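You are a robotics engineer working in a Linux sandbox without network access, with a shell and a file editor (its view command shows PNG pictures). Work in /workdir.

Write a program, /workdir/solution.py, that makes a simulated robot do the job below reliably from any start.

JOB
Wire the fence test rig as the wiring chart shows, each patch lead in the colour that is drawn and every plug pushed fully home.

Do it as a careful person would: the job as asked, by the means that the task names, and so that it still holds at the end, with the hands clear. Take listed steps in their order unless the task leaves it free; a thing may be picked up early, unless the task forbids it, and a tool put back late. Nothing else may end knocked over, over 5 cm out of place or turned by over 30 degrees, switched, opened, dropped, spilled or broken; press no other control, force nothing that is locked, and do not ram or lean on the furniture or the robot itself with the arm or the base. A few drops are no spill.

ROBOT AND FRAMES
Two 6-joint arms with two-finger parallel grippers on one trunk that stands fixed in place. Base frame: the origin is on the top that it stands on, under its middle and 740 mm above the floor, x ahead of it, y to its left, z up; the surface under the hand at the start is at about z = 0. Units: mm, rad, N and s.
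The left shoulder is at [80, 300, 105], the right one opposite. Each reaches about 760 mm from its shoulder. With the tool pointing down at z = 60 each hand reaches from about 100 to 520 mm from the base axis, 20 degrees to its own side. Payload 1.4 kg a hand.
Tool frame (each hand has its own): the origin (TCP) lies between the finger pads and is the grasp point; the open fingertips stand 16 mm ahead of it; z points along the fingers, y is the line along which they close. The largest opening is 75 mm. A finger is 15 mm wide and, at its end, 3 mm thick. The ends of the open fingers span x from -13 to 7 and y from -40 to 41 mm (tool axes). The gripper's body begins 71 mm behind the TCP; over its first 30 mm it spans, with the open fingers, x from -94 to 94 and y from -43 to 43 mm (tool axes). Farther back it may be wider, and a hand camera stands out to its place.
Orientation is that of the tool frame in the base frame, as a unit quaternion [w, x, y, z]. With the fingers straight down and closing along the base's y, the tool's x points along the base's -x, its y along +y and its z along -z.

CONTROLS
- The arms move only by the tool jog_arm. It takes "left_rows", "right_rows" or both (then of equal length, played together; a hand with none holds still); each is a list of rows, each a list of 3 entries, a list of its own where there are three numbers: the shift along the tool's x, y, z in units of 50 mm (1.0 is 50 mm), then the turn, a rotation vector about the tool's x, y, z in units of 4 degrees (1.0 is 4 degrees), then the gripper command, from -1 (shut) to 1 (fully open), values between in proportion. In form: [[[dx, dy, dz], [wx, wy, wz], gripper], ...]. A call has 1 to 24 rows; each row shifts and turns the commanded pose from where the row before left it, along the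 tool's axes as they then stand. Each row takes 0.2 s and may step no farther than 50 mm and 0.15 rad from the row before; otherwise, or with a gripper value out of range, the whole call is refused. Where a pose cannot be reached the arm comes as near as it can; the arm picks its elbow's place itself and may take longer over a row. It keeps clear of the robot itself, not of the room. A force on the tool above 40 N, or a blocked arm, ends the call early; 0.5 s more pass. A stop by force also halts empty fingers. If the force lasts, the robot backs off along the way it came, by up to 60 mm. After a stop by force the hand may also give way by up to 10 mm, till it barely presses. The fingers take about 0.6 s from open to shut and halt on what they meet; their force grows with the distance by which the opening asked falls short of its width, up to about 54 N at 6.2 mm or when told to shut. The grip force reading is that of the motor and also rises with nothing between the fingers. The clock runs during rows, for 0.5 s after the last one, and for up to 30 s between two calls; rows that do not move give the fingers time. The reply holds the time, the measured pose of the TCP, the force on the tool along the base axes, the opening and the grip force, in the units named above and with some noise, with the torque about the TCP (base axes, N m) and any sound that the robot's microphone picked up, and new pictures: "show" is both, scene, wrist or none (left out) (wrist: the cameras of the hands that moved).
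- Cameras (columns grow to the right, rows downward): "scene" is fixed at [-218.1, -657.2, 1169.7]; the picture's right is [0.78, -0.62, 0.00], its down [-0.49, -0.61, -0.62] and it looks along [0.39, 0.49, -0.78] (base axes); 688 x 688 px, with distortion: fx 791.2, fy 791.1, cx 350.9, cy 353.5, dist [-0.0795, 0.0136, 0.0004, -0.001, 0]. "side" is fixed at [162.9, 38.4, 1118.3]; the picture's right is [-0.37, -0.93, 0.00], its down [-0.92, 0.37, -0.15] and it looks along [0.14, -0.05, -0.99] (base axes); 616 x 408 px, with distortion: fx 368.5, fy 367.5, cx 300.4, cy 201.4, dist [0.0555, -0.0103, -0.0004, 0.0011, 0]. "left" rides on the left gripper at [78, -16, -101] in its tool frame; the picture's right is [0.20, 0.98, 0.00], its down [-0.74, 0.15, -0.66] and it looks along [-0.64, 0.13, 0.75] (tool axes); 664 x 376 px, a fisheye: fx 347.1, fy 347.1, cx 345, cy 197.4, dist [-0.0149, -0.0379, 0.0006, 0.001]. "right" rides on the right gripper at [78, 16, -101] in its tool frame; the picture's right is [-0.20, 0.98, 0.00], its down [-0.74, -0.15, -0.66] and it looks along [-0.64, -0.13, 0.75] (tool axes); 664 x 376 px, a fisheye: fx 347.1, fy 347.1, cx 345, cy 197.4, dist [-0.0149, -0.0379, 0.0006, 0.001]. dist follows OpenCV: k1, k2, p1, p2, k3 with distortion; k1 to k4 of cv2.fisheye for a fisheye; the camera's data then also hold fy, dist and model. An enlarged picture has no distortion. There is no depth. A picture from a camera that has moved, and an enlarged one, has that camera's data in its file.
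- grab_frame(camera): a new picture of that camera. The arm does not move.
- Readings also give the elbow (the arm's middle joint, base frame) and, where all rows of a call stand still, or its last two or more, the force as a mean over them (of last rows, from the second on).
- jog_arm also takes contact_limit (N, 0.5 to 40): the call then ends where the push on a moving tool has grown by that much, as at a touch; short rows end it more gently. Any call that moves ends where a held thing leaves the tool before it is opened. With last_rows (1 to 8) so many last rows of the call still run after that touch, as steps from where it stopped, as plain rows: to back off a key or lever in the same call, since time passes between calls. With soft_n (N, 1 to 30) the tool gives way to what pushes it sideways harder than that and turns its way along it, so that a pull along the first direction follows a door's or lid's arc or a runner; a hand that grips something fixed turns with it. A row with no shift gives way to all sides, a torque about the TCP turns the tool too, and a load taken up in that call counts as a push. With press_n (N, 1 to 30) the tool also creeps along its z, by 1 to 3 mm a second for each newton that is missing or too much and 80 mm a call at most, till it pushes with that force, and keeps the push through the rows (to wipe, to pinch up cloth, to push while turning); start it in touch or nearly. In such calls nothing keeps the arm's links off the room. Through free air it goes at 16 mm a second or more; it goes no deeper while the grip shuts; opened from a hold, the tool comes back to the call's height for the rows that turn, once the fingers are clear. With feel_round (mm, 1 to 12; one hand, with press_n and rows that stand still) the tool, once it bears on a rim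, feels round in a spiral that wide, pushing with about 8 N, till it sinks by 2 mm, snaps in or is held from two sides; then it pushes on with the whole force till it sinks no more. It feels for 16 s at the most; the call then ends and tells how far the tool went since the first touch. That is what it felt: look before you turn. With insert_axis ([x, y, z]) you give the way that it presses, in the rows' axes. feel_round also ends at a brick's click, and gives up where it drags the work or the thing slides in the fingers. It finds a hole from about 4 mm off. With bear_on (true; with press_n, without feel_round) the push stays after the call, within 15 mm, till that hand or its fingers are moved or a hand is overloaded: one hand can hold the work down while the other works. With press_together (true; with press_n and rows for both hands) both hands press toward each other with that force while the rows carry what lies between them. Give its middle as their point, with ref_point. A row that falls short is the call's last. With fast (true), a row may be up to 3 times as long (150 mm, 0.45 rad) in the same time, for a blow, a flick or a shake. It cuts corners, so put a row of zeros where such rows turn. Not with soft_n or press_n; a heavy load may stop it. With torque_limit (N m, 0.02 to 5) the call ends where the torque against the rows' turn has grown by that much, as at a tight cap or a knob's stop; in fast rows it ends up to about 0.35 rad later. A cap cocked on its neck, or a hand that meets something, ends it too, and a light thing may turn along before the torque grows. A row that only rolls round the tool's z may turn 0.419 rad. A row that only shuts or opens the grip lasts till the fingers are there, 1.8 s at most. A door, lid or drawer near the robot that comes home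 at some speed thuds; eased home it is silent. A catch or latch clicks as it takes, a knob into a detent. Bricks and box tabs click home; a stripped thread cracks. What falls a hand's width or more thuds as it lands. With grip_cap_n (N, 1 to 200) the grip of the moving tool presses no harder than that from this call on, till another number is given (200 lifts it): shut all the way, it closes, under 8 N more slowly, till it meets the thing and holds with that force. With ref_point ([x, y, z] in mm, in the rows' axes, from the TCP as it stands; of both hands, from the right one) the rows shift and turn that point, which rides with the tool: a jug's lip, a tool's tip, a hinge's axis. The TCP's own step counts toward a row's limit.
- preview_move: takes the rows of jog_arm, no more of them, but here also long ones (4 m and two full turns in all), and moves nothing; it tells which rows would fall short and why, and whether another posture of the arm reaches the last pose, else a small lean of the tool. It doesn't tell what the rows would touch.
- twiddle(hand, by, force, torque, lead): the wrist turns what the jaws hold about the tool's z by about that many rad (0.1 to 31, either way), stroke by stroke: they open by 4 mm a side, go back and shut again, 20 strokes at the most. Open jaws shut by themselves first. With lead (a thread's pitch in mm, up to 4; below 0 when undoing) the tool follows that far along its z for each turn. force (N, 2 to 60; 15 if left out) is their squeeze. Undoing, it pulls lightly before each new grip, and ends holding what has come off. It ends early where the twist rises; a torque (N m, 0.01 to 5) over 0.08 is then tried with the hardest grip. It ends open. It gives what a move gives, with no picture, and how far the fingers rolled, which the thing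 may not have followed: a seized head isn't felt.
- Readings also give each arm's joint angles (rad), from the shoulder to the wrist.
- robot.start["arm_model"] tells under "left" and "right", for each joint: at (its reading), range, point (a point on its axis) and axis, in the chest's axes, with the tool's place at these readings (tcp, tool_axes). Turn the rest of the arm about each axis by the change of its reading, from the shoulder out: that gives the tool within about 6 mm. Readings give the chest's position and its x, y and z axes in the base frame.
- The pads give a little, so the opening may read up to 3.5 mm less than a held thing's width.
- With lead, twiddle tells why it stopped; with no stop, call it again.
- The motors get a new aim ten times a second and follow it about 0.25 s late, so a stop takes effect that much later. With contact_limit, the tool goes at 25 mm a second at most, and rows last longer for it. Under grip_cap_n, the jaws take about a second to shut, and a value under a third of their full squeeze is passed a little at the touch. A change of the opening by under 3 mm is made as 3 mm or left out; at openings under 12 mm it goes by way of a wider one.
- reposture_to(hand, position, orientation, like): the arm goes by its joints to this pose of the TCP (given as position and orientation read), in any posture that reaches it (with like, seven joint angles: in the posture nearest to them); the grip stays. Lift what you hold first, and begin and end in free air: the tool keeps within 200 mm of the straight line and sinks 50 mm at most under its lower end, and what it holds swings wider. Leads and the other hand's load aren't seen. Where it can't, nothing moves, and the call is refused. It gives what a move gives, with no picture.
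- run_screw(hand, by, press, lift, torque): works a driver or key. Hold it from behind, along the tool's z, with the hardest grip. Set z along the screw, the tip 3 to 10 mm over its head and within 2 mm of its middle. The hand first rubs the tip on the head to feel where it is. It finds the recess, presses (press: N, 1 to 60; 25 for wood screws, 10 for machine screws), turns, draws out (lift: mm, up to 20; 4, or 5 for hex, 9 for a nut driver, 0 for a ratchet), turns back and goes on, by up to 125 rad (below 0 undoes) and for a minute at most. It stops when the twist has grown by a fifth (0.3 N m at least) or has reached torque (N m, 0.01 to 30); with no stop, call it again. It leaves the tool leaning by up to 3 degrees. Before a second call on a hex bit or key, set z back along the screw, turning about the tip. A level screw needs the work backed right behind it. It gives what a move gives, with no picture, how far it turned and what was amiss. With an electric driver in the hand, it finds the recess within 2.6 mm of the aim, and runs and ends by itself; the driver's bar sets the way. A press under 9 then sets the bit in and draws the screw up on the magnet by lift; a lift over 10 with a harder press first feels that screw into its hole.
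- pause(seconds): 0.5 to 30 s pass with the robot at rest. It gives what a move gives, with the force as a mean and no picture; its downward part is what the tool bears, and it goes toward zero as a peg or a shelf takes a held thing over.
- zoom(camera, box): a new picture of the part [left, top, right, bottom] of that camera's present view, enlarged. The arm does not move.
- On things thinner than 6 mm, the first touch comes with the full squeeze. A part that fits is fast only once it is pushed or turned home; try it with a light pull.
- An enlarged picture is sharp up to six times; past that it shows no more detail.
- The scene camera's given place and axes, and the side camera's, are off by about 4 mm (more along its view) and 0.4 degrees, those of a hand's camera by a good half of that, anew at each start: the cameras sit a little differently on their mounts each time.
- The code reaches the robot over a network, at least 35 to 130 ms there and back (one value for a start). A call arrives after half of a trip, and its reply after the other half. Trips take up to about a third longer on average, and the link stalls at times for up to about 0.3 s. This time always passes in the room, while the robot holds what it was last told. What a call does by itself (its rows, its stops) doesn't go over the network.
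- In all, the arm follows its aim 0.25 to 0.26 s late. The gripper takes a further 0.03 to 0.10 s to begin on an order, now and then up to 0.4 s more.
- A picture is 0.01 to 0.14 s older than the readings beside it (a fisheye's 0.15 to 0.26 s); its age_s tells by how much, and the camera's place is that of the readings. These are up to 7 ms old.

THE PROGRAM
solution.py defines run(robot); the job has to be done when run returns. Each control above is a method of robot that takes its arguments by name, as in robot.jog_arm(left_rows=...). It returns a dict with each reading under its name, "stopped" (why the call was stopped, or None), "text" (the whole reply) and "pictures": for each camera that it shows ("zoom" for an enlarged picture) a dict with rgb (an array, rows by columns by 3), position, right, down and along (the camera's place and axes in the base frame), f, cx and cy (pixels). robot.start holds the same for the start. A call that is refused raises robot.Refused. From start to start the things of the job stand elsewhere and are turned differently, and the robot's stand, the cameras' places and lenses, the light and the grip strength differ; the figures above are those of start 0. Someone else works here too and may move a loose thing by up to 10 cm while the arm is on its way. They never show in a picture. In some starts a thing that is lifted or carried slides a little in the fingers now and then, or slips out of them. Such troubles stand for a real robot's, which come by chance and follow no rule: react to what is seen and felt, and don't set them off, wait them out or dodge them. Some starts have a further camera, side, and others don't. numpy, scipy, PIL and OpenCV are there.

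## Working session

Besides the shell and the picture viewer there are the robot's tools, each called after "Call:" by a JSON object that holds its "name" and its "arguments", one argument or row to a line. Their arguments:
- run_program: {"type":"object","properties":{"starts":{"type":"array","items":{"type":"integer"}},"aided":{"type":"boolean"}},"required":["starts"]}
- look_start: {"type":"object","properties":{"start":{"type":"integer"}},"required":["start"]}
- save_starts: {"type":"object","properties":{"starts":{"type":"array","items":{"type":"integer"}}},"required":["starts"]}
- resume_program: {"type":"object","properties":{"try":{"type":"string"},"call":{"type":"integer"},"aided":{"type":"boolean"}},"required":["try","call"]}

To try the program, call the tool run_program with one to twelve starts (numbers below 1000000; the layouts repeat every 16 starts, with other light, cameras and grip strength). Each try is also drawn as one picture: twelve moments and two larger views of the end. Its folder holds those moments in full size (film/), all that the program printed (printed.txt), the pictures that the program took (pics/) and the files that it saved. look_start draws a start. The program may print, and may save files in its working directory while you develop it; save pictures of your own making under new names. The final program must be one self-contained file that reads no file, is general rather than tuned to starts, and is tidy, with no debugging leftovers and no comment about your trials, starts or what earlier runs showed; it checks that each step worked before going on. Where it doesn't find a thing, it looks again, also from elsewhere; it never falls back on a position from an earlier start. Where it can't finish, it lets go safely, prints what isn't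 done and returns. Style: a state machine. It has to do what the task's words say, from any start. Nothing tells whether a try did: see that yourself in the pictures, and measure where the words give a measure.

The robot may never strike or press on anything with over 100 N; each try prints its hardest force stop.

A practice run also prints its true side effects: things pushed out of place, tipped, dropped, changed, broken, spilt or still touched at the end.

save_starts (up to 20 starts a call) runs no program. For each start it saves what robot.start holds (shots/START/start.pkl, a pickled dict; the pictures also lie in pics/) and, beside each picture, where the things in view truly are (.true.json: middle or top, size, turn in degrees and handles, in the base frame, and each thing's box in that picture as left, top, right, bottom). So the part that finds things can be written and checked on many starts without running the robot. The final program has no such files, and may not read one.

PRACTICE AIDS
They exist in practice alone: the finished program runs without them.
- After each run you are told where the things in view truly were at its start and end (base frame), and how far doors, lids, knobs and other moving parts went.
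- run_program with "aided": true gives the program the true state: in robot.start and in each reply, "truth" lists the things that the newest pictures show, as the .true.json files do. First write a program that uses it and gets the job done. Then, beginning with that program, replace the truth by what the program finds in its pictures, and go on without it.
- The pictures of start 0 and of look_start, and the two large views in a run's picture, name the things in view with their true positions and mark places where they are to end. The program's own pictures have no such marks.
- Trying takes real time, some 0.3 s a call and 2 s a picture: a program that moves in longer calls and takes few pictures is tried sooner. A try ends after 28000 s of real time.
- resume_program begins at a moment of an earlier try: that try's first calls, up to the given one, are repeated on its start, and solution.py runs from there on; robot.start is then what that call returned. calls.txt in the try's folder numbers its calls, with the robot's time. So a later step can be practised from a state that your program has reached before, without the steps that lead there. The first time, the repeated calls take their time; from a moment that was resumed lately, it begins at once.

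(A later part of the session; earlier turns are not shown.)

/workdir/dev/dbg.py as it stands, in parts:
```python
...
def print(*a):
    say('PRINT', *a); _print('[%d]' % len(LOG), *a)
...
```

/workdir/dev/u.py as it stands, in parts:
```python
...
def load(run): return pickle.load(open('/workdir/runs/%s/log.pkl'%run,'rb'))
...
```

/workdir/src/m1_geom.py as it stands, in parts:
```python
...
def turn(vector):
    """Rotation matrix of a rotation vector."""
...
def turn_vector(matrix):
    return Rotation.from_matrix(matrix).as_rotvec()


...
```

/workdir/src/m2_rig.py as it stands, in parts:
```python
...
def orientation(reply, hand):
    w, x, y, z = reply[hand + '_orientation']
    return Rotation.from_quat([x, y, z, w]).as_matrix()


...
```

View /workdir/v/b.jpg

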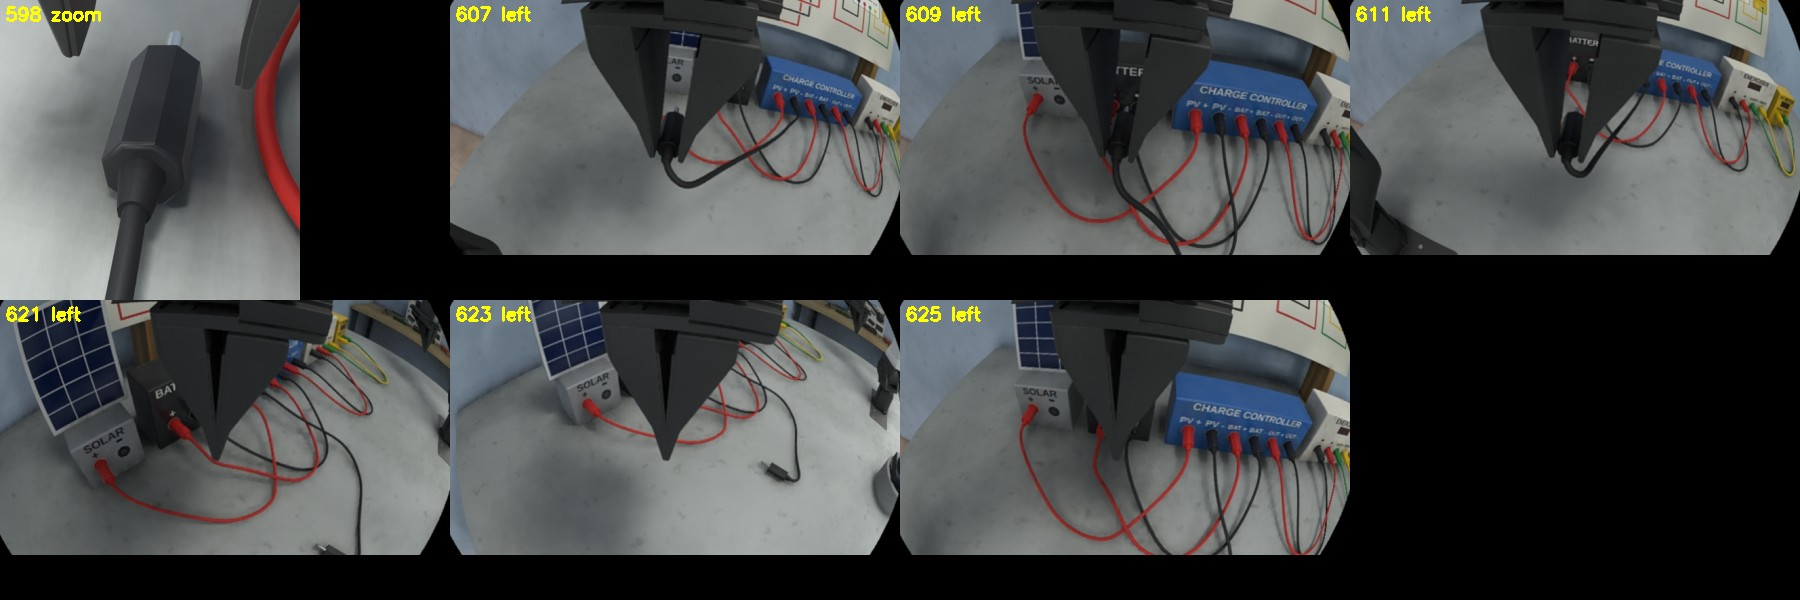

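```bash
cd /workdir; cat > /tmp/a.py <<'EOF'
exec(open('/workdir/dev/t.py').read())
np.set_printoptions(precision=2,suppress=True,linewidth=200)
for run,ns in (('019_start5',range(614,621)),('019_start5',range(447,453)),('019_start0',range(921,929))):
  st,L=pickle.load(open('/workdir/runs/%s/log.pkl'%run,'rb'))
  for n in ns:
    name,kw,rep=L[n-1]
    if name!='jog_arm': continue
    prev=[x[2] for x in L[:n-1] if x[0]=='jog_arm'][-1]; h='left' if 'left_rows' in kw else 'right'
    p,R=np.array(prev[h+'_position']),orientation(prev,h)
    for sh,sp,g in kw[h+'_rows']:
        p=p+R@np.array(sh)*50; R=R@turn(np.radians(sp)*4)
    print(n,len(kw[h+'_rows']),'expected',p,'got',rep[h+'_position'],'rot err',turn_vector(R.T@orientation(rep,h)),'dt %.1f'%(rep['time']-prev['time']),rep[h+'_joint angles'],rep[h+'_contact_force'])
EOF
python /tmp/a.py; grep -h "slide err" runs/019_start*/notes.txt | python -c "
import sys,re,numpy as np
for l in sys.stdin:
    v=[float(x) for x in re.findall(r'-?\d+\.\d*',l.split('err')[1])]
    if np.linalg.norm(v[:3])>11: print(l,end='')"
```

```text
614 6 expected [370.83 122.61  38.01] got [369.8, 125.4, 37.7] rot err [0.   0.01 0.  ] dt 1.8 [0.7, 0.223, 0.0, 1.974, 0.698, 2.197, 1.103] [-0.9, 2.3, -0.1]
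615 7 expected [370.01 128.22   7.02] got [373.8, 123.7, 14.9] rot err [ 0.01 -0.02 -0.01] dt 2.0 [0.695, 0.262, 0.0, 2.03, 0.585, 2.196, 1.103] [-0.1, 0.5, 1.4]
616 2 expected [373.8 123.7  14.9] got [373.6, 124.1, 13.8] rot err [ 0.  0. -0.] dt 1.2 [0.695, 0.262, 0.0, 2.035, 0.579, 2.196, 1.105] [0.3, -1.2, 1.3]
617 9 expected [291.14 112.19  19.58] got [313.4, 108.5, 23.5] rot err [ 0.03 -0.06 -0.07] dt 2.4 [0.897, 0.136, 0.0, 2.162, 0.681, 2.299, 1.393] [6.1, -1.9, 0.6]
618 2 expected [313.4 108.5  23.5] got [314.9, 106.4, 24.2] rot err [ 0.01 -0.01 -0.01] dt 1.6 [0.899, 0.133, 0.0, 2.166, 0.667, 2.302, 1.393] [5.2, -0.7, 0.2]
619 3 expected [313.15 103.51  54.22] got [313.1, 106.9, 48.6] rot err [-0.01  0.    0.01] dt 1.1 [0.899, 0.086, 0.0, 2.108, 0.77, 2.293, 1.386] [5.1, -0.4, -1.5]
620 23 expected [342.42 204.7  165.39] got [336.7, 202.5, 156.1] rot err [0.06 0.09 0.02] dt 5.6 [0.377, 0.155, 0.0, 1.52, 1.388, 1.496, -0.571] [-0.7, -0.4, -1.4]
447 7 expected [278.54  81.68   7.04] got [280.1, 78.9, 14.4] rot err [ 0.   -0.   -0.01] dt 2.0 [1.007, 0.143, 0.0, 2.171, 0.654, 2.225, 1.244] [-0.6, -0.4, 5.2]
448 2 expected [280.1  78.9  14.4] got [280.4, 78.7, 14.3] rot err [ 0. -0.  0.] dt 1.0 [1.009, 0.143, 0.0, 2.173, 0.651, 2.231, 1.244] [-1.0, -0.4, 3.9]
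449 9 expected [196.94  73.85  21.43] got [200.2, 72.8, 16.0] rot err [-0.   -0.01 -0.  ] dt 2.4 [1.29, 0.108, 0.0, 2.206, 0.888, 2.262, 1.613] [1.6, -2.1, 0.3]
450 2 expected [200.2  72.8  16. ] got [199.7, 72.5, 16.2] rot err [ 0. -0. -0.] dt 1.2 [1.293, 0.108, 0.0, 2.206, 0.89, 2.264, 1.62] [0.6, -1.1, -0.3]
451 3 expected [200.21  68.55  46.1 ] got [198.7, 74.2, 42.2] rot err [-0.02  0.    0.01] dt 1.2 [1.288, 0.063, 0.0, 2.136, 1.011, 2.248, 1.604] [-0.6, 0.7, -1.9]
452 19 expected [192.13  30.47 154.61] got [190.4, 30.1, 158.2] rot err [ 0.01 -0.01  0.  ] dt 4.9 [1.096, 0.211, 0.0, 1.449, 1.405, 1.564, 0.138] [-2.2, 1.9, -1.1]
921 6 expected [241.18 169.09  41.45] got [239.0, 169.4, 34.0] rot err [-0.02 -0.    0.  ] dt 1.8 [1.077, 0.869, 0.0, 0.981, 1.143, 0.93, -1.346] [-0.8, 0.1, 0.6]
922 6 expected [238.04 168.07  27.83] got [238.2, 168.9, 34.3] rot err [ 0.02 -0.01 -0.02] dt 1.8 [1.079, 0.869, 0.0, 0.977, 1.15, 0.932, -1.337] [-0.4, -1.9, -0.7]
923 7 expected [240.33 170.92  20.96] got [239.3, 171.1, 21.4] rot err [-0.01  0.01  0.02] dt 1.9 [1.077, 0.855, 0.0, 1.059, 1.056, 0.927, -1.337] [1.4, 2.4, 2.3]
924 2 expected [239.3 171.1  21.4] got [239.8, 171.5, 21.4] rot err [ 0. -0. -0.] dt 1.2 [1.077, 0.855, 0.0, 1.059, 1.054, 0.927, -1.337] [0.0, 0.2, 0.9]
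925 9 expected [159.91 187.44  24.  ] got [177.8, 187.9, 23.5] rot err [ 0.04  0.03 -0.01] dt 2.4 [1.223, 0.724, 0.0, 1.285, 0.813, 1.005, -1.138] [2.9, 1.9, 3.2]
926 2 expected [177.8 187.9  23.5] got [180.8, 190.5, 24.6] rot err [ 0.01  0.   -0.01] dt 1.4 [1.222, 0.724, 0.0, 1.285, 0.801, 1.009, -1.14] [0.6, 0.8, 0.2]
927 3 expected [159.47 187.46  53.25] got [142.3, 181.2, 37.8] rot err [-0.02  0.01  0.02] dt 1.2 [1.276, 0.689, 0.0, 1.288, 0.873, 0.974, -1.093] [-0.1, -1.9, -0.7]
928 21 expected [273.05 -33.14 155.12] got [271.1, -31.2, 157.9] rot err [-0.02 -0.   -0.01] dt 5.1 [0.927, 0.374, 0.0, 1.237, 1.44, 1.616, 0.0] [1.2, 1.9, 0.2]
[925]   slide err [17.   1.4  5.8] [ 0.9 -2.7 -1.6] tipz 8.7
[927]   slide err [-18.3  -4.4  -6.4] [-1.2  0.5 -0. ] tipz 23.5
[610]   slide err [31.5  0.7  7.8] [ 0.3 -7.5 -1.5] tipz 10.9
[612]   slide err [-37.9  -1.9 -12.2] [-0.2  0.8  0.3] tipz 17.8
[617]   slide err [22.9 -3.8  9.7] [-1.7 -5.9  2.1] tipz 13.2
[619]   slide err [22.6 -5.3  7.9] [-2.4 -6.   1.7] tipz 38.3
```

```bash
cd /workdir; wc -l src/*.py dev/*.py; cat src/m1_geom.py src/m2_rig.py
```

```text
   216 src/m1_geom.py
   340 src/m2_rig.py
   240 src/m3_bench.py
   107 src/m4_fit.py
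   227 src/m5_arms.py
    89 src/m6_leads.py
   432 src/m7_plan.py
   459 src/m8_job.py
    25 dev/am.py
    19 dev/b1.py
   114 dev/base.py
    29 dev/c1.py
    22 dev/c2.py
    22 dev/c3.py
    20 dev/c4.py
    12 dev/c5.py
    19 dev/collect.py
    52 dev/d1.py
    98 dev/dbg.py
    25 dev/e1.py
    22 dev/e10.py
    30 dev/e11.py
    46 dev/e12.py
    17 dev/e13.py
    32 dev/e2.py
    36 dev/e3.py
    17 dev/e4.py
    19 dev/e5.py
    15 dev/e6.py
    16 dev/e7.py
    18 dev/e8.py
    21 dev/e9.py
    10 dev/ed.py
     4 dev/f1.py
    19 dev/f2.py
    10 dev/f3.py
    16 dev/f4.py
    35 dev/f5.py
    34 dev/fitj.py
    31 dev/fitj2.py
     7 dev/fits.py
    13 dev/fr.py
    12 dev/fr2.py
     9 dev/g1.py
    14 dev/g2.py
    11 dev/g3.py
     9 dev/g4.py
    20 dev/g5.py
    33 dev/k1.py
     1 dev/model0.py
    10 dev/pics.py
    55 dev/ps.py
    19 dev/rect.py
    22 dev/rp.py
     3 dev/s1.py
     7 dev/s2.py
    23 dev/s3.py
    51 dev/sfm.py
    68 dev/sfm2.py
    12 dev/sheet.py
     5 dev/shots.py
    54 dev/t.py
    11 dev/tops.py
    23 dev/u.py
    24 dev/x1.py
    56 dev/x2.py
  3587 total
"""Wires the fence test rig with the two arms, guided by the hand cameras.

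The arms calibrate themselves on the rig's sockets. Then, lead by lead: map the bench, trace the
cables to pair the plugs, pick up a plug, measure how it sits in the fingers, find the socket's
hole with a light touch, push until it snaps home and check it. Units: mm, rad, N.
"""
import dataclasses
import enum
import itertools
import math

import cv2
import numpy as np
from scipy.spatial import ConvexHull, cKDTree
from scipy.spatial.transform import Rotation

HANDS = ('left', 'right')
UP = np.array([0., 0., 1.])


# ---------------------------------------------------------------- geometry

def unit(v):
    v = np.asarray(v, float)
    return v / (np.linalg.norm(v, axis=-1, keepdims=True) + 1e-12)


def wrap(angle):
    return (angle + math.pi) % (2 * math.pi) - math.pi


def skew(a):
    return np.array([[0., -a[2], a[1]], [a[2], 0., -a[0]], [-a[1], a[0], 0.]])


def turn(vector):
    """Rotation matrix of a rotation vector."""
    angle = math.sqrt(vector[0] ** 2 + vector[1] ** 2 + vector[2] ** 2)
    if angle < 1e-12:
        return np.eye(3)
    k = skew(vector) / angle
    return np.eye(3) + math.sin(angle) * k + (1 - math.cos(angle)) * k @ k


def turn_vector(matrix):
    return Rotation.from_matrix(matrix).as_rotvec()


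def level(heading):
    """Level unit vector with that heading."""
    return np.array([math.cos(heading), math.sin(heading), 0.])


def tool_axes(heading, tilt):
    """Tool orientation with the fingers tilted from straight down toward that heading."""
    return turn(UP * heading) @ turn([0., -tilt, 0.]) @ np.diag([-1., 1., -1.])


def beyond(points, shape):
    """How far points lie outside a shape's convex hull (negative: inside), seen from above."""
    sides = ConvexHull(shape[:, :2], qhull_options='QJ').equations
    return (points[..., :2] @ sides[:, :2].T + sides[:, 2]).max(-1)


def sample(image, pixels, border=0.):
    """Bilinear look-up at pixels of shape (..., 2)."""
    flat = np.nan_to_num(pixels.reshape(-1, 2), nan=-1e4).astype(np.float32)
    count = len(flat)
    padded = np.zeros((-(-count // 512) * 512, 2), np.float32)
    padded[:count] = np.clip(flat, -1e4, 1e4)
    out = cv2.remap(image, padded.reshape(-1, 512, 2), None, cv2.INTER_LINEAR,
                    borderMode=cv2.BORDER_CONSTANT, borderValue=(border,) * 4)
    return out.reshape((-1,) + image.shape[2:])[:count].reshape(pixels.shape[:-1] + image.shape[2:])


def blur(image, sigma):
    return cv2.GaussianBlur(image, (0, 0), sigma)


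class Chain:
    """Kinematics of one arm, over its six moving joints."""
    MOVING = [0, 1, 3, 4, 5, 6]

    def __init__(self, start, hand):
        model, chest = start['arm_model'][hand], np.array(start['chest position'], float)
        self.home = np.array(model['at'], float)[self.MOVING]
        self.limits = np.array(model['range'], float)[self.MOVING]
        self.points = np.array(model['point'], float)[self.MOVING] + chest
        self.axes = unit(np.array(model['axis'], float)[self.MOVING])
        self.tcp = np.array(model['tcp'], float) + chest
        self.tool = Rotation.from_matrix(np.array(model['tool_axes'], float).T).as_matrix()

    def links(self, q):
        """TCP, tool axes, and each joint's axis and a point on it."""
        rot, shift, axes, points = np.eye(3), np.zeros(3), [], []
        for axis, point, angle in zip(self.axes, self.points, q - self.home):
            axes.append(rot @ axis)
            points.append(rot @ point + shift)
            step = turn(axis * angle)
            shift = shift + rot @ (point - step @ point)
            rot = rot @ step
        return rot @ self.tcp + shift, rot @ self.tool, np.array(axes), np.array(points)

    def pose(self, q):
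        return self.links(q)[:2]

    def jacobian(self, q, offset=(0., 0., 0.)):
        """Shift (rows 0-2) and turn (rows 3-5) per joint, of a point given in the tool frame."""
        tcp, rot, axes, points = self.links(q)
        return np.vstack([np.cross(axes, tcp + rot @ offset - points).T, axes.T])

    def solve(self, position, rot, guess):
        """Joint angles for a pose, and their least distance to a limit (negative: out of reach)."""
        q, weight = np.array(guess, float), np.array([1., 1., 1., 200., 200., 200.])
        for _ in range(30):
            tcp, now, axes, points = self.links(q)
            error = np.r_[position - tcp, turn_vector(rot @ now.T)] * weight
            if np.linalg.norm(error) < 0.02:
                break
            jac = np.vstack([np.cross(axes, tcp - points).T, axes.T]) * weight[:, None]
            step = np.linalg.solve(jac.T @ jac + 25 * np.eye(6), jac.T @ error)
            q += step * min(1., 0.5 / np.abs(step).max())
        return q, self.margin(q) if np.linalg.norm(error) < 0.5 else -1.

    def margin(self, q):
        return min((q - self.limits[:, 0]).min(), (self.limits[:, 1] - q).min())


class View:
    """A hand camera's picture. `origin` and `axes` (columns: right, down, along) are its true pose."""

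    def __init__(self, picture, hand, postures, opening):
        self.rgb = np.asarray(picture['rgb'], np.float32)
        self.hand, self.postures, self.joints, self.opening = hand, postures, postures[hand], opening
        self.focal = np.array([picture['f'], picture.get('fy', picture['f'])], float)
        self.centre = np.array([picture['cx'], picture['cy']], float) - 0.5
        self.fisheye = np.array(picture['dist'], float) if picture.get('model') == 'fisheye' else None
        self.origin = self.axes = self.tcp = self.tool = None

    def _bend(self, angle):
        k, t = self.fisheye, angle * angle
        return angle * (1 + t * (k[0] + t * (k[1] + t * (k[2] + t * k[3]))))

    def pixels(self, points):
        """Pixels of base-frame points; NaN behind the camera or past the lens's edge."""
        local = (np.asarray(points, float) - self.origin) @ self.axes
        radius = np.hypot(local[..., 0], local[..., 1]) + 1e-9
        angle = np.arctan2(radius, local[..., 2])
        reach = np.tan(np.minimum(angle, 1.4)) if self.fisheye is None else self._bend(angle)
        reach = np.where(angle < 1.02, reach, np.nan)
        return local[..., :2] * (reach / radius)[..., None] * self.focal + self.centre

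    def local_rays(self, pixels):
        """Unit rays in the camera's own axes."""
        plane = (np.asarray(pixels, float) - self.centre) / self.focal
        radius = np.linalg.norm(plane, axis=-1) + 1e-9
        angle = np.arctan(radius)
        if self.fisheye is not None:
            for _ in range(8):
                angle = angle + radius - self._bend(angle)
        return np.concatenate([plane * (np.sin(angle) / radius)[..., None], np.cos(angle)[..., None]], -1)

    def at_height(self, pixels, height):
        """Where the pixels' rays meet a level plane."""
        rays = self.local_rays(pixels) @ self.axes.T
        return self.origin + rays * ((height - self.origin[2]) / np.minimum(rays[..., 2], -0.02))[..., None]

    def shows(self, points, margin=0.):
        pixels, size = np.nan_to_num(self.pixels(points), nan=-1e4), np.array(self.rgb.shape[1::-1])
        return ((pixels >= margin) & (pixels <= size - 1 - margin)).all(-1)

    def hidden_by_hand(self, margin=0.004):
        """Mask of the picture's part that the camera's own gripper covers (margin in rad)."""
        mask = np.zeros(self.rgb.shape[:2], np.uint8)
        half = self.opening / 2
        parts = [np.vstack([box_corners((x0, x1), (side * half, side * (half + thick)), (z,))
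                            for z, x0, x1, thick in FINGER[k:k + 2]]) for side in (-1, 1) for k in range(3)]
        parts.append(box_corners((-94., 22.), (-max(half + 22, 34), max(half + 22, 34)), (-101., -69.)))
        for part in parts:
            local = (self.tcp + part @ self.tool.T - self.origin) @ self.axes
            flat = local[:, :2] / np.maximum(local[:, 2:], 5.)
            hull = cv2.convexHull(flat.astype(np.float32))[:, 0]
            steps = np.linspace(0, 1, 24, endpoint=False)[None, :, None]
            line = (hull[:, None] * (1 - steps) + np.roll(hull, -1, 0)[:, None] * steps).reshape(-1, 2)
            if self.fisheye is not None:
                radius = np.linalg.norm(line, axis=1, keepdims=True) + 1e-9
                line = line / radius * self._bend(np.minimum(np.arctan(radius), 1.3))
            cv2.fillPoly(mask, [np.round(line * self.focal + self.centre).astype(np.int32)], 1)
        grow = 2 * round(margin * self.focal[0]) + 1
        return cv2.dilate(mask, cv2.getStructuringElement(cv2.MORPH_ELLIPSE, (grow, grow))) > 0


# ---------------------------------------------------------------- the hand's shape (tool frame)

FINGERTIP = np.array([6.5, 0., 15.3])  # the lowest point of the shut fingers, as their camera sees it
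FINGER = np.array([  # sections of one finger: z, x from, x to, thickness
    [15., -13., 7., 2.5], [0., -22., 9., 4.], [-56., -64., 19., 21.], [-71., -94., 21., 21.]])


def box_corners(*sides):
    return np.array(list(itertools.product(*sides)), float)


def hand_cloud(opening):
    """Points all over the hand: its fingers (first), the gripper's body, its motor and the camera."""
    def block(*spans):
        return box_corners(*[np.linspace(low, high, math.ceil((high - low) / 16) + 1) for low, high in spans])

    half, fingers = opening / 2, []
    for z in np.linspace(15., -71., 12):
        front, back, thick = [np.interp(-z, -FINGER[:, 0], FINGER[:, k]) for k in (1, 2, 3)]
        fingers.append(box_corners(np.linspace(front, back, 4), (-half - thick, half + thick), (z,)))
    wide = max(44., half + 22.)
    return np.vstack(fingers + [block((-94., 22.), (-wide, wide), (-101., -71.)),
                                block((-72., -8.), (-32., 32.), (-190., -101.)),
                                block((74., 101.), (-31., 31.), (-123., -96.))])


# ---------------------------------------------------------------- the rig

SOCKET_HEIGHT, DISC_RADIUS = 35., 8.9
SOCKETS = {  # name: (distance along the row from its left end, colour of the disc)
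    'SOLAR +': (0., 'red'), 'SOLAR -': (34., 'black'),
    'BATTERY +': (110., 'red'), 'BATTERY -': (144., 'black'),
    'PV +': (222., 'red'), 'PV -': (256., 'black'), 'BAT +': (290., 'red'), 'BAT -': (324., 'black'),
    'OUT +': (358., 'red'), 'OUT -': (392., 'black'),
    'ENERGISER -': (471., 'black'), 'ENERGISER +': (505., 'red'),
    'ENERGISER EARTH': (539., 'green'), 'ENERGISER FENCE': (573., 'yellow'),
    'METER FENCE': (650., 'yellow'), 'METER EARTH': (684., 'green')}
CHART = [  # the wiring chart: left socket, right socket, colour of the lead
    ('SOLAR +', 'PV +', 'red'), ('SOLAR -', 'PV -', 'black'),
    ('BATTERY +', 'BAT +', 'red'), ('BATTERY -', 'BAT -', 'black'),
    ('OUT +', 'ENERGISER +', 'red'), ('OUT -', 'ENERGISER -', 'black'),
    ('ENERGISER EARTH', 'METER EARTH', 'green'), ('ENERGISER FENCE', 'METER FENCE', 'yellow')]
BOXES = np.array([  # rig frame (x into the fronts, y to the left, z up): low corner, high corner
    [[0, -59, 0], [75, 25, 74]], [[0, -171, 0], [75, -83, 98]], [[0, -419, 0], [75, -195, 84]],
    [[0, -601, 0], [75, -443, 110]], [[0, -709, 0], [75, -625, 94]],
    [[40, -72, 60], [75, 38, 215]],  # the solar panel
    [[95, -720, 0], [200, 40, 500]]], float)  # the chart's board
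BENCH = np.array([[-510., -915.], [280., 250.]])  # the part of the bench's top that is safe to use, likewise


class Rig:
    """Pose of the row of boxes: the origin lies on the bench under its leftmost socket."""

    def __init__(self, x, y, heading):
        self.origin, self.heading = np.array([x, y, 0.]), heading
        self.axes = turn(UP * heading)

    def to_base(self, points):
        return np.asarray(points, float) @ self.axes.T + self.origin

    def to_rig(self, points):
        return (np.asarray(points, float) - self.origin) @ self.axes

    def socket(self, name):
        return self.to_base([0., -SOCKETS[name][0], SOCKET_HEIGHT])

    def along(self, point):
        """How far to the right of the leftmost socket a point lies."""
        return -self.to_rig(point)[..., 1]


def obstacles(filled):
    """The boxes and the plugs in those sockets, as low and high corners in the rig's frame."""
    plugs = [[[-38., -SOCKETS[name][0] - 7.5, SOCKET_HEIGHT - 7.5], [0., -SOCKETS[name][0] + 7.5, SOCKET_HEIGHT + 7.5]]
             for name in filled]
    return np.concatenate([BOXES, np.reshape(plugs, (-1, 2, 3))])


def colour_maps(rgb):
    """How red, green and yellow each pixel is: above 1 for the full colour, about 0 for grey."""
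    r, g, b = np.moveaxis(rgb, -1, 0)
    total = r + g + b + 30.
    return {'red': (r - np.maximum(g, b) - 2 * np.maximum(g - b, 0)) / total / 0.2,
            'green': (g - np.maximum(r, b)) / total / 0.09,
            'yellow': (np.minimum(r, g) - b) / total / 0.2}


def controller_discs(origin, rays):
    """Where the controller's three evenly spaced red discs must lie to be seen along these rays."""
    points = rays * np.abs(np.linalg.svd((rays * [[1], [-2], [1]]).T)[2][-1])[:, None]
    return origin + points * (SOCKETS['OUT +'][0] - SOCKETS['PV +'][0]) / np.linalg.norm(points[2] - points[0])


def find_controller(view):
    """The controller's three red discs, known by their blue surround and level row: [(name, pixel)]."""
    red, discs = colour_maps(view.rgb)['red'], []
    blue = (view.rgb[..., 2] - view.rgb[..., 0]) / (view.rgb.sum(-1) + 30.) > 0.12
    _, _, stats, middles = cv2.connectedComponentsWithStats((red > 0.35).astype(np.uint8))
    around = np.array([[math.cos(a), math.sin(a)] for a in np.linspace(0, 2 * math.pi, 16, endpoint=False)])
    for (_, _, width, height, area), middle in zip(stats[1:], middles[1:]):
        if (area > max(15, 0.45 * width * height) and max(width, height) < 2.5 * min(width, height)
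                and sample(blue.astype(np.float32), middle + around * [width, height] * 0.8).mean() > 0.7):
            discs.append(middle)
    for pixels in itertools.combinations(sorted(discs, key=lambda pixel: -pixel[0]), 3):
        a, b, c = controller_discs(view.origin, view.local_rays(pixels) @ view.axes.T)
        if np.linalg.norm((a + c) / 2 - b) < 3 and abs(b[2] - SOCKET_HEIGHT) < 110 and unit(a - c)[1] > 0.85:
            return list(zip(('PV +', 'BAT +', 'OUT +'), pixels))
    return []


def face_pixels(view, rig, flat):
    """Pixels of points (y, z of the rig) on the boxes' fronts."""
    return view.pixels(rig.to_base(np.concatenate([np.zeros(flat.shape[:-1] + (1,)), flat], -1)))


def locate_disc(view, rig, name, reach):
    """Pixel of an empty socket's middle, within reach of where it is expected, by its symmetry; or None."""
    middle, step = np.array([-SOCKETS[name][0], SOCKET_HEIGHT]), 0.25
    line = np.arange(-reach - 14, reach + 14.01, step)
    patch = blur(sample(view.rgb, face_pixels(view, rig, middle + np.stack(np.meshgrid(line, line), -1))), 1.5)
    angles = np.linspace(0, 2 * math.pi, 24, endpoint=False)
    polar = np.arange(0.8, 11.7, 0.7)[:, None, None] * np.stack([np.cos(angles), np.sin(angles)], 1)

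    def rings(shifts):
        return sample(patch, (shifts[..., None, None, :] + polar - line[0]) / step)

    def roundness(values):
        values = values - values.mean((-3, -2), keepdims=True)
        return (values.mean(-2) ** 2).mean((-2, -1)) / ((values ** 2).mean((-3, -2, -1)) + 2.)

    grid = np.arange(-reach, reach + 0.01, 1.)
    shifts = np.stack(np.meshgrid(grid, grid), -1).reshape(-1, 2)
    shift = shifts[roundness(rings(shifts)).argmax()]
    for _ in range(4):
        values = rings(shift + np.array([[0, 0], [step, 0], [-step, 0], [0, step], [0, -step]]))
        odd = values - np.roll(values, 12, 2)
        odd = (odd - odd.mean(1, keepdims=True)).reshape(5, -1)
        slope = np.stack([odd[1] - odd[2], odd[3] - odd[4]], 1) / (2 * step)
        shift = shift - np.clip(np.linalg.solve(slope.T @ slope + np.eye(2), slope.T @ odd[0]), -0.7, 0.7)
    values = rings(shift)
    tints = {colour: tint.mean() for colour, tint in colour_maps(values[5:9]).items()}
    seen = max(tints, key=tints.get) if max(tints.values()) > 0.3 else 'black'
    if roundness(values) < 0.72 or seen != SOCKETS[name][1]:
        return None
    return face_pixels(view, rig, middle + shift)


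def measure_sockets(view, rig, reach, filled=()):
    """The empty sockets that show whole and large enough: [(name, pixel)]."""
    found, hidden = [], view.hidden_by_hand().astype(np.float32)
    for name in SOCKETS:
        ray = rig.socket(name) - view.origin
        grain = np.linalg.norm(ray) / view.focal[0] / max(unit(ray) @ rig.axes[:, 0], 0.01)
        outline = view.pixels(rig.socket(name) + box_corners((0,), (-9, 0, 9), (-9, 0, 9)) @ rig.axes.T)
        if name not in filled and grain < 2.2 and sample(hidden, outline, 1.).max() == 0:
            found.append((name, locate_disc(view, rig, name, reach)))
    return [(name, pixel) for name, pixel in found if pixel is not None]


def rim_points(view, rig, name, shift, reach, hidden):
    """Edge points between a socket's disc and its white outline, on spokes from the presumed middle.

    Returns each spoke's direction (y, z of the rig) and how far outside the nominal radius the edge lies.
    """
    angles = np.linspace(0, 2 * math.pi, 60, endpoint=False)
    spokes = np.stack([np.cos(angles), np.sin(angles)], 1)
    middle = np.array([-SOCKETS[name][0], SOCKET_HEIGHT]) + shift
    grain = np.linalg.norm(rig.socket(name) - view.origin) / view.focal[0]
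    step = max(0.06, grain / 3)
    radii = np.arange(-reach - 3 * step, reach + 3.01 * step, step)
    flat = middle + spokes[:, None] * (DISC_RADIUS + radii)[None, :, None]
    pixels = view.pixels(rig.to_base(np.concatenate([np.zeros(flat.shape[:2] + (1,)), flat], -1)))
    white = sample(view.rgb.min(-1), pixels)
    free = sample(hidden.astype(np.float32), pixels, 1.).max(1) == 0
    slope = cv2.GaussianBlur(np.gradient(white, axis=1), (5, 1), 1.)
    best = slope[:, 2:-2].argmax(1) + 2
    rows = np.arange(len(best))
    before, peak, after = slope[rows, best - 1], slope[rows, best], slope[rows, best + 1]
    offset = radii[best] + step * 0.5 * (before - after) / np.minimum(before - 2 * peak + after, -1e-6)
    good = free & (peak >= before) & (peak >= after) & (peak * max(grain, 0.2) / step > 4.)
    return spokes[good], offset[good]


def fit_rim(spokes, offsets, tolerance, free_radius):
    """Robust shift of a circle (and change of its radius) from edge offsets; also the inlier mask."""
    design = np.c_[spokes, np.ones(len(spokes))]
    damping = np.diag([1e-3, 1e-3, 1e-3 if free_radius else 30.])
    picks = np.random.default_rng(0).integers(len(spokes), size=(80, 3))
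    trials = np.linalg.solve(design[picks].transpose(0, 2, 1) @ design[picks] + damping,
                             design[picks].transpose(0, 2, 1) @ offsets[picks][..., None])[..., 0]
    solution = trials[(np.abs(trials @ design.T - offsets) < tolerance).sum(1).argmax()]
    for _ in range(3):
        inliers = np.abs(design @ solution - offsets) < tolerance
        solution = np.linalg.solve(design[inliers].T @ design[inliers] + damping, design[inliers].T @ offsets[inliers])
    return solution, inliers


def find_fingertip(views, side):
    """An open finger's outer corner, dark in all these views: its tool-frame place and camera ray; or None."""
    step, corner = 0.2, FINGERTIP + [0., side * (views[0].opening / 2 + 1.9), 0.]
    out, ahead = np.meshgrid(np.arange(-16, 16, step), np.arange(-26, 12, step))
    plane = corner + np.stack([0 * out, side * out, ahead], -1)
    patches = [np.log(sample(view.rgb.max(-1), view.pixels(view.tcp + plane @ view.tool.T)) + 20.) for view in views]
    patch = blur(np.percentile(patches, 65, axis=0).astype(np.float32), 1.2)
    outline = np.array([(0.19 * back, -back, 1., 0.19) for back in np.linspace(1., 13., 16)]
                       + [(across, -0.2, 0., 1.) for across in np.linspace(-1.7, -0.6, 8)])
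    shifts = box_corners(np.arange(-9, 9, step), np.arange(-10, 10, step))[:, None]
    outside, inside = [sample(patch, (shifts + outline[:, :2] + way * outline[:, 2:] + [16, 26]) / step)
                       for way in (0.4, -0.4)]
    contrast = np.tanh((outside - inside) / 0.6).mean(1)
    if contrast.max() < 0.15:
        return None
    view, shift = views[0], shifts[contrast.argmax(), 0]
    return corner, unit(view.tcp + view.tool @ (corner + [0., side * shift[0], shift[1]]) - view.origin) @ view.axes


class Calibration:
    """Estimates the errors of the arms' kinematics, the cameras' mounts and the rig's pose.

    Per arm: 6 joint zeros, 3 sags, the camera's shift and turn in the tool frame, the hand's length.
    Last come the rig's x, y and heading.
    """
    ARM = 16
    SPREAD = np.array(([0.035] * 6 + [0.004] * 3 + [2.2] * 3 + [0.003] * 3 + [4.]) * 2 + [100., 100., 0.03])
    PLAY = np.array([0.0022, 0.0014, 0.001, 0.0024, 0.0018, 0.0024])  # of each joint, from view to view

    def __init__(self, start):
        self.chains = {hand: Chain(start, hand) for hand in HANDS}
        self.mounts = {}
        for hand in HANDS:
            picture, rot = start['pictures'][hand], orientation(start, hand)
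            axes = np.array([picture['right'], picture['down'], picture['along']], float).T
            self.mounts[hand] = (rot.T @ (np.array(picture['position']) - start[hand + '_position']),
                                 Rotation.from_matrix(rot.T @ axes).as_matrix())
        self.values, self.prior = np.zeros_like(self.SPREAD), np.zeros_like(self.SPREAD)
        self.sightings, self.fingertips, self.rig = {}, [], None

    def _part(self, hand):
        return slice(self.ARM * HANDS.index(hand), self.ARM * (HANDS.index(hand) + 1))

    def _levers(self, hand, q):
        """Gravity's lever about the three pitch joints, of order 1."""
        tcp, _, axes, points = self.chains[hand].links(q)
        weights = np.array([0.3 * points[2] + 0.5 * points[3] + 0.2 * tcp, 0.7 * points[3] + 0.3 * tcp,
                            0.5 * points[5] + 0.5 * tcp]) - points[1:4]
        return (weights[:, 0] * axes[1:4, 1] - weights[:, 1] * axes[1:4, 0]) / [250., 250., 100.]

    def error(self, hand, q):
        """True minus read joint angles."""
        values = self.values[self._part(hand)]
        return values[:6] + np.r_[0., values[6:9] * self._levers(hand, q), 0., 0.]

    def links(self, hand, q):
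        """True TCP, tool axes, joint axes and points on them, at these readings."""
        tcp, tool, axes, points = self.chains[hand].links(q + self.error(hand, q))
        return tcp + tool[:, 2] * self.values[self._part(hand)][15], tool, axes, points

    def tool_pose(self, hand, q):
        return self.links(hand, q)[:2]

    def joints_for(self, hand, position, rot, guess):
        """Readings at which the tool truly has that pose, and their margin to the joints' limits."""
        true, margin = self.chains[hand].solve(position - rot[:, 2] * self.values[self._part(hand)][15], rot, guess)
        read = true - self.error(hand, true)
        return read, min(margin, self.chains[hand].margin(read))

    def mount(self, hand):
        values, (origin, axes) = self.values[self._part(hand)], self.mounts[hand]
        return origin + values[9:12], turn(values[12:15]) @ axes

    def place(self, view, play=0.):
        """Gives a view its true pose."""
        origin, axes = self.mount(view.hand)
        view.tcp, view.tool = self.tool_pose(view.hand, view.joints + play)
        view.origin, view.axes = view.tcp + view.tool @ origin, view.tool @ axes
        return view

    @staticmethod
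    def _sighting(view, sockets):
        return [name for name, _ in sockets], view.local_rays([pixel for _, pixel in sockets])

    def note(self, view, sockets):
        if sockets:
            self.sightings[view] = self._sighting(view, sockets)

    def guess_rig(self):
        """First pose of the rig, from the sightings of the controller."""
        middle = np.mean([controller_discs(view.origin, rays @ view.axes.T)[1]
                          for view, (_, rays) in self.sightings.items()], 0)
        self.values[-3:] = self.prior[-3:] = [middle[0], middle[1] + SOCKETS['BAT +'][0], 0.]
        self.rig = Rig(*self.values[-3:])

    @staticmethod
    def _ray_terms(origin, axes, points, rays):
        """Angular residuals of measured rays, and their change per shift and turn of the camera."""
        offsets = points - origin
        distance, rays = np.linalg.norm(offsets, axis=1), rays @ axes.T
        first = unit(np.cross(rays, axes[:, 1]))
        across = np.stack([first, np.cross(rays, first)], 1)
        residual = np.einsum('nij,nj->ni', across, unit(offsets)).ravel()
        slope = np.concatenate([-across / distance[:, None, None], np.cross(across, rays[:, None])], 2)
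        return residual, slope.reshape(-1, 6)

    def _view_terms(self, view, names, rays):
        self.place(view)
        points = np.array([self.rig.socket(name) for name in names])
        residual, slope = self._ray_terms(view.origin, view.axes, points, rays)
        _, _, axes, pivots = self.links(view.hand, view.joints)
        joints = slope @ np.vstack([np.cross(axes, view.origin - pivots).T, axes.T])
        shifts, jac = slope[:, :3] @ view.tool, np.zeros((len(residual), len(self.values)))
        jac[:, self._part(view.hand)] = np.c_[joints, joints[:, 1:4] * self._levers(view.hand, view.joints),
                                              shifts, slope[:, 3:] @ view.tool, shifts[:, 2]]
        swing = np.repeat(np.cross(UP, points - self.rig.origin), 2, 0)
        jac[:, -3:] = -np.c_[slope[:, :2], (slope[:, :3] * swing).sum(1)]
        return residual, jac, joints * self.PLAY

    @staticmethod
    def _weight(view, residual, scatter, noise):
        """Weight matrix of a view's residuals: the joints' play is shared, and strays count less."""
        variance, shared = np.full(len(residual), (noise / view.focal[0]) ** 2 + 1e-4 ** 2), scatter @ scatter.T
        own = (variance * np.linalg.solve(shared * 400 + np.diag(variance), residual)).reshape(-1, 2)
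        weight = np.linalg.inv(shared + np.diag(variance + np.repeat((own ** 2).sum(1), 2) / 2))
        return weight / max(1., residual @ weight @ residual / (3. * len(residual)))

    def refine(self, view, sockets):
        """Takes the joints' play out of one view's pose, by the sockets that it shows."""
        if len(sockets) > 1:
            residual, _, scatter = self._view_terms(view, *self._sighting(view, sockets))
            play = self.PLAY * (scatter.T @ self._weight(view, residual, scatter, 0.3) @ residual)
            self.place(view, -play)

    def solve(self, noise=0.15, rounds=6):
        """Robust least squares over all sightings (noise in pixels). Returns their median misfit in rad."""
        for _ in range(rounds):
            normal = np.diag(self.SPREAD ** -2.)
            gradient, misfits = normal @ (self.values - self.prior), []
            for view, (names, rays) in self.sightings.items():
                residual, jac, scatter = self._view_terms(view, names, rays)
                weight = self._weight(view, residual, scatter, noise)
                normal, gradient = normal + jac.T @ weight @ jac, gradient + jac.T @ weight @ residual
                misfits += list(np.linalg.norm(residual.reshape(-1, 2), axis=1))
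            for hand, corner, ray in self.fingertips:
                residual, slope = self._ray_terms(*self.mount(hand), corner[None], ray[None])
                jac = np.zeros((2, len(self.values)))
                jac[:, self._part(hand)][:, 9:15] = slope / 0.001
                normal, gradient = normal + jac.T @ jac, gradient + jac.T @ residual / 0.001
            self.values -= np.linalg.solve(normal, gradient)
            self.rig = Rig(*self.values[-3:])
        for view in self.sightings:
            self.place(view)
        return float(np.median(misfits))


def orientation(reply, hand):
    w, x, y, z = reply[hand + '_orientation']
    return Rotation.from_quat([x, y, z, w]).as_matrix()


def read_joints(reply, hand, chain):
    """The joint readings, refined by the finer reading of the TCP's position."""
    q = np.array(reply[hand + '_joint angles'], float)[Chain.MOVING]
    jac = chain.jacobian(q)[:3]
    gap = np.array(reply[hand + '_position']) - chain.pose(q)[0]
    return q + jac.T @ np.linalg.solve(jac @ jac.T + 1e4 * np.eye(3), gap)
```

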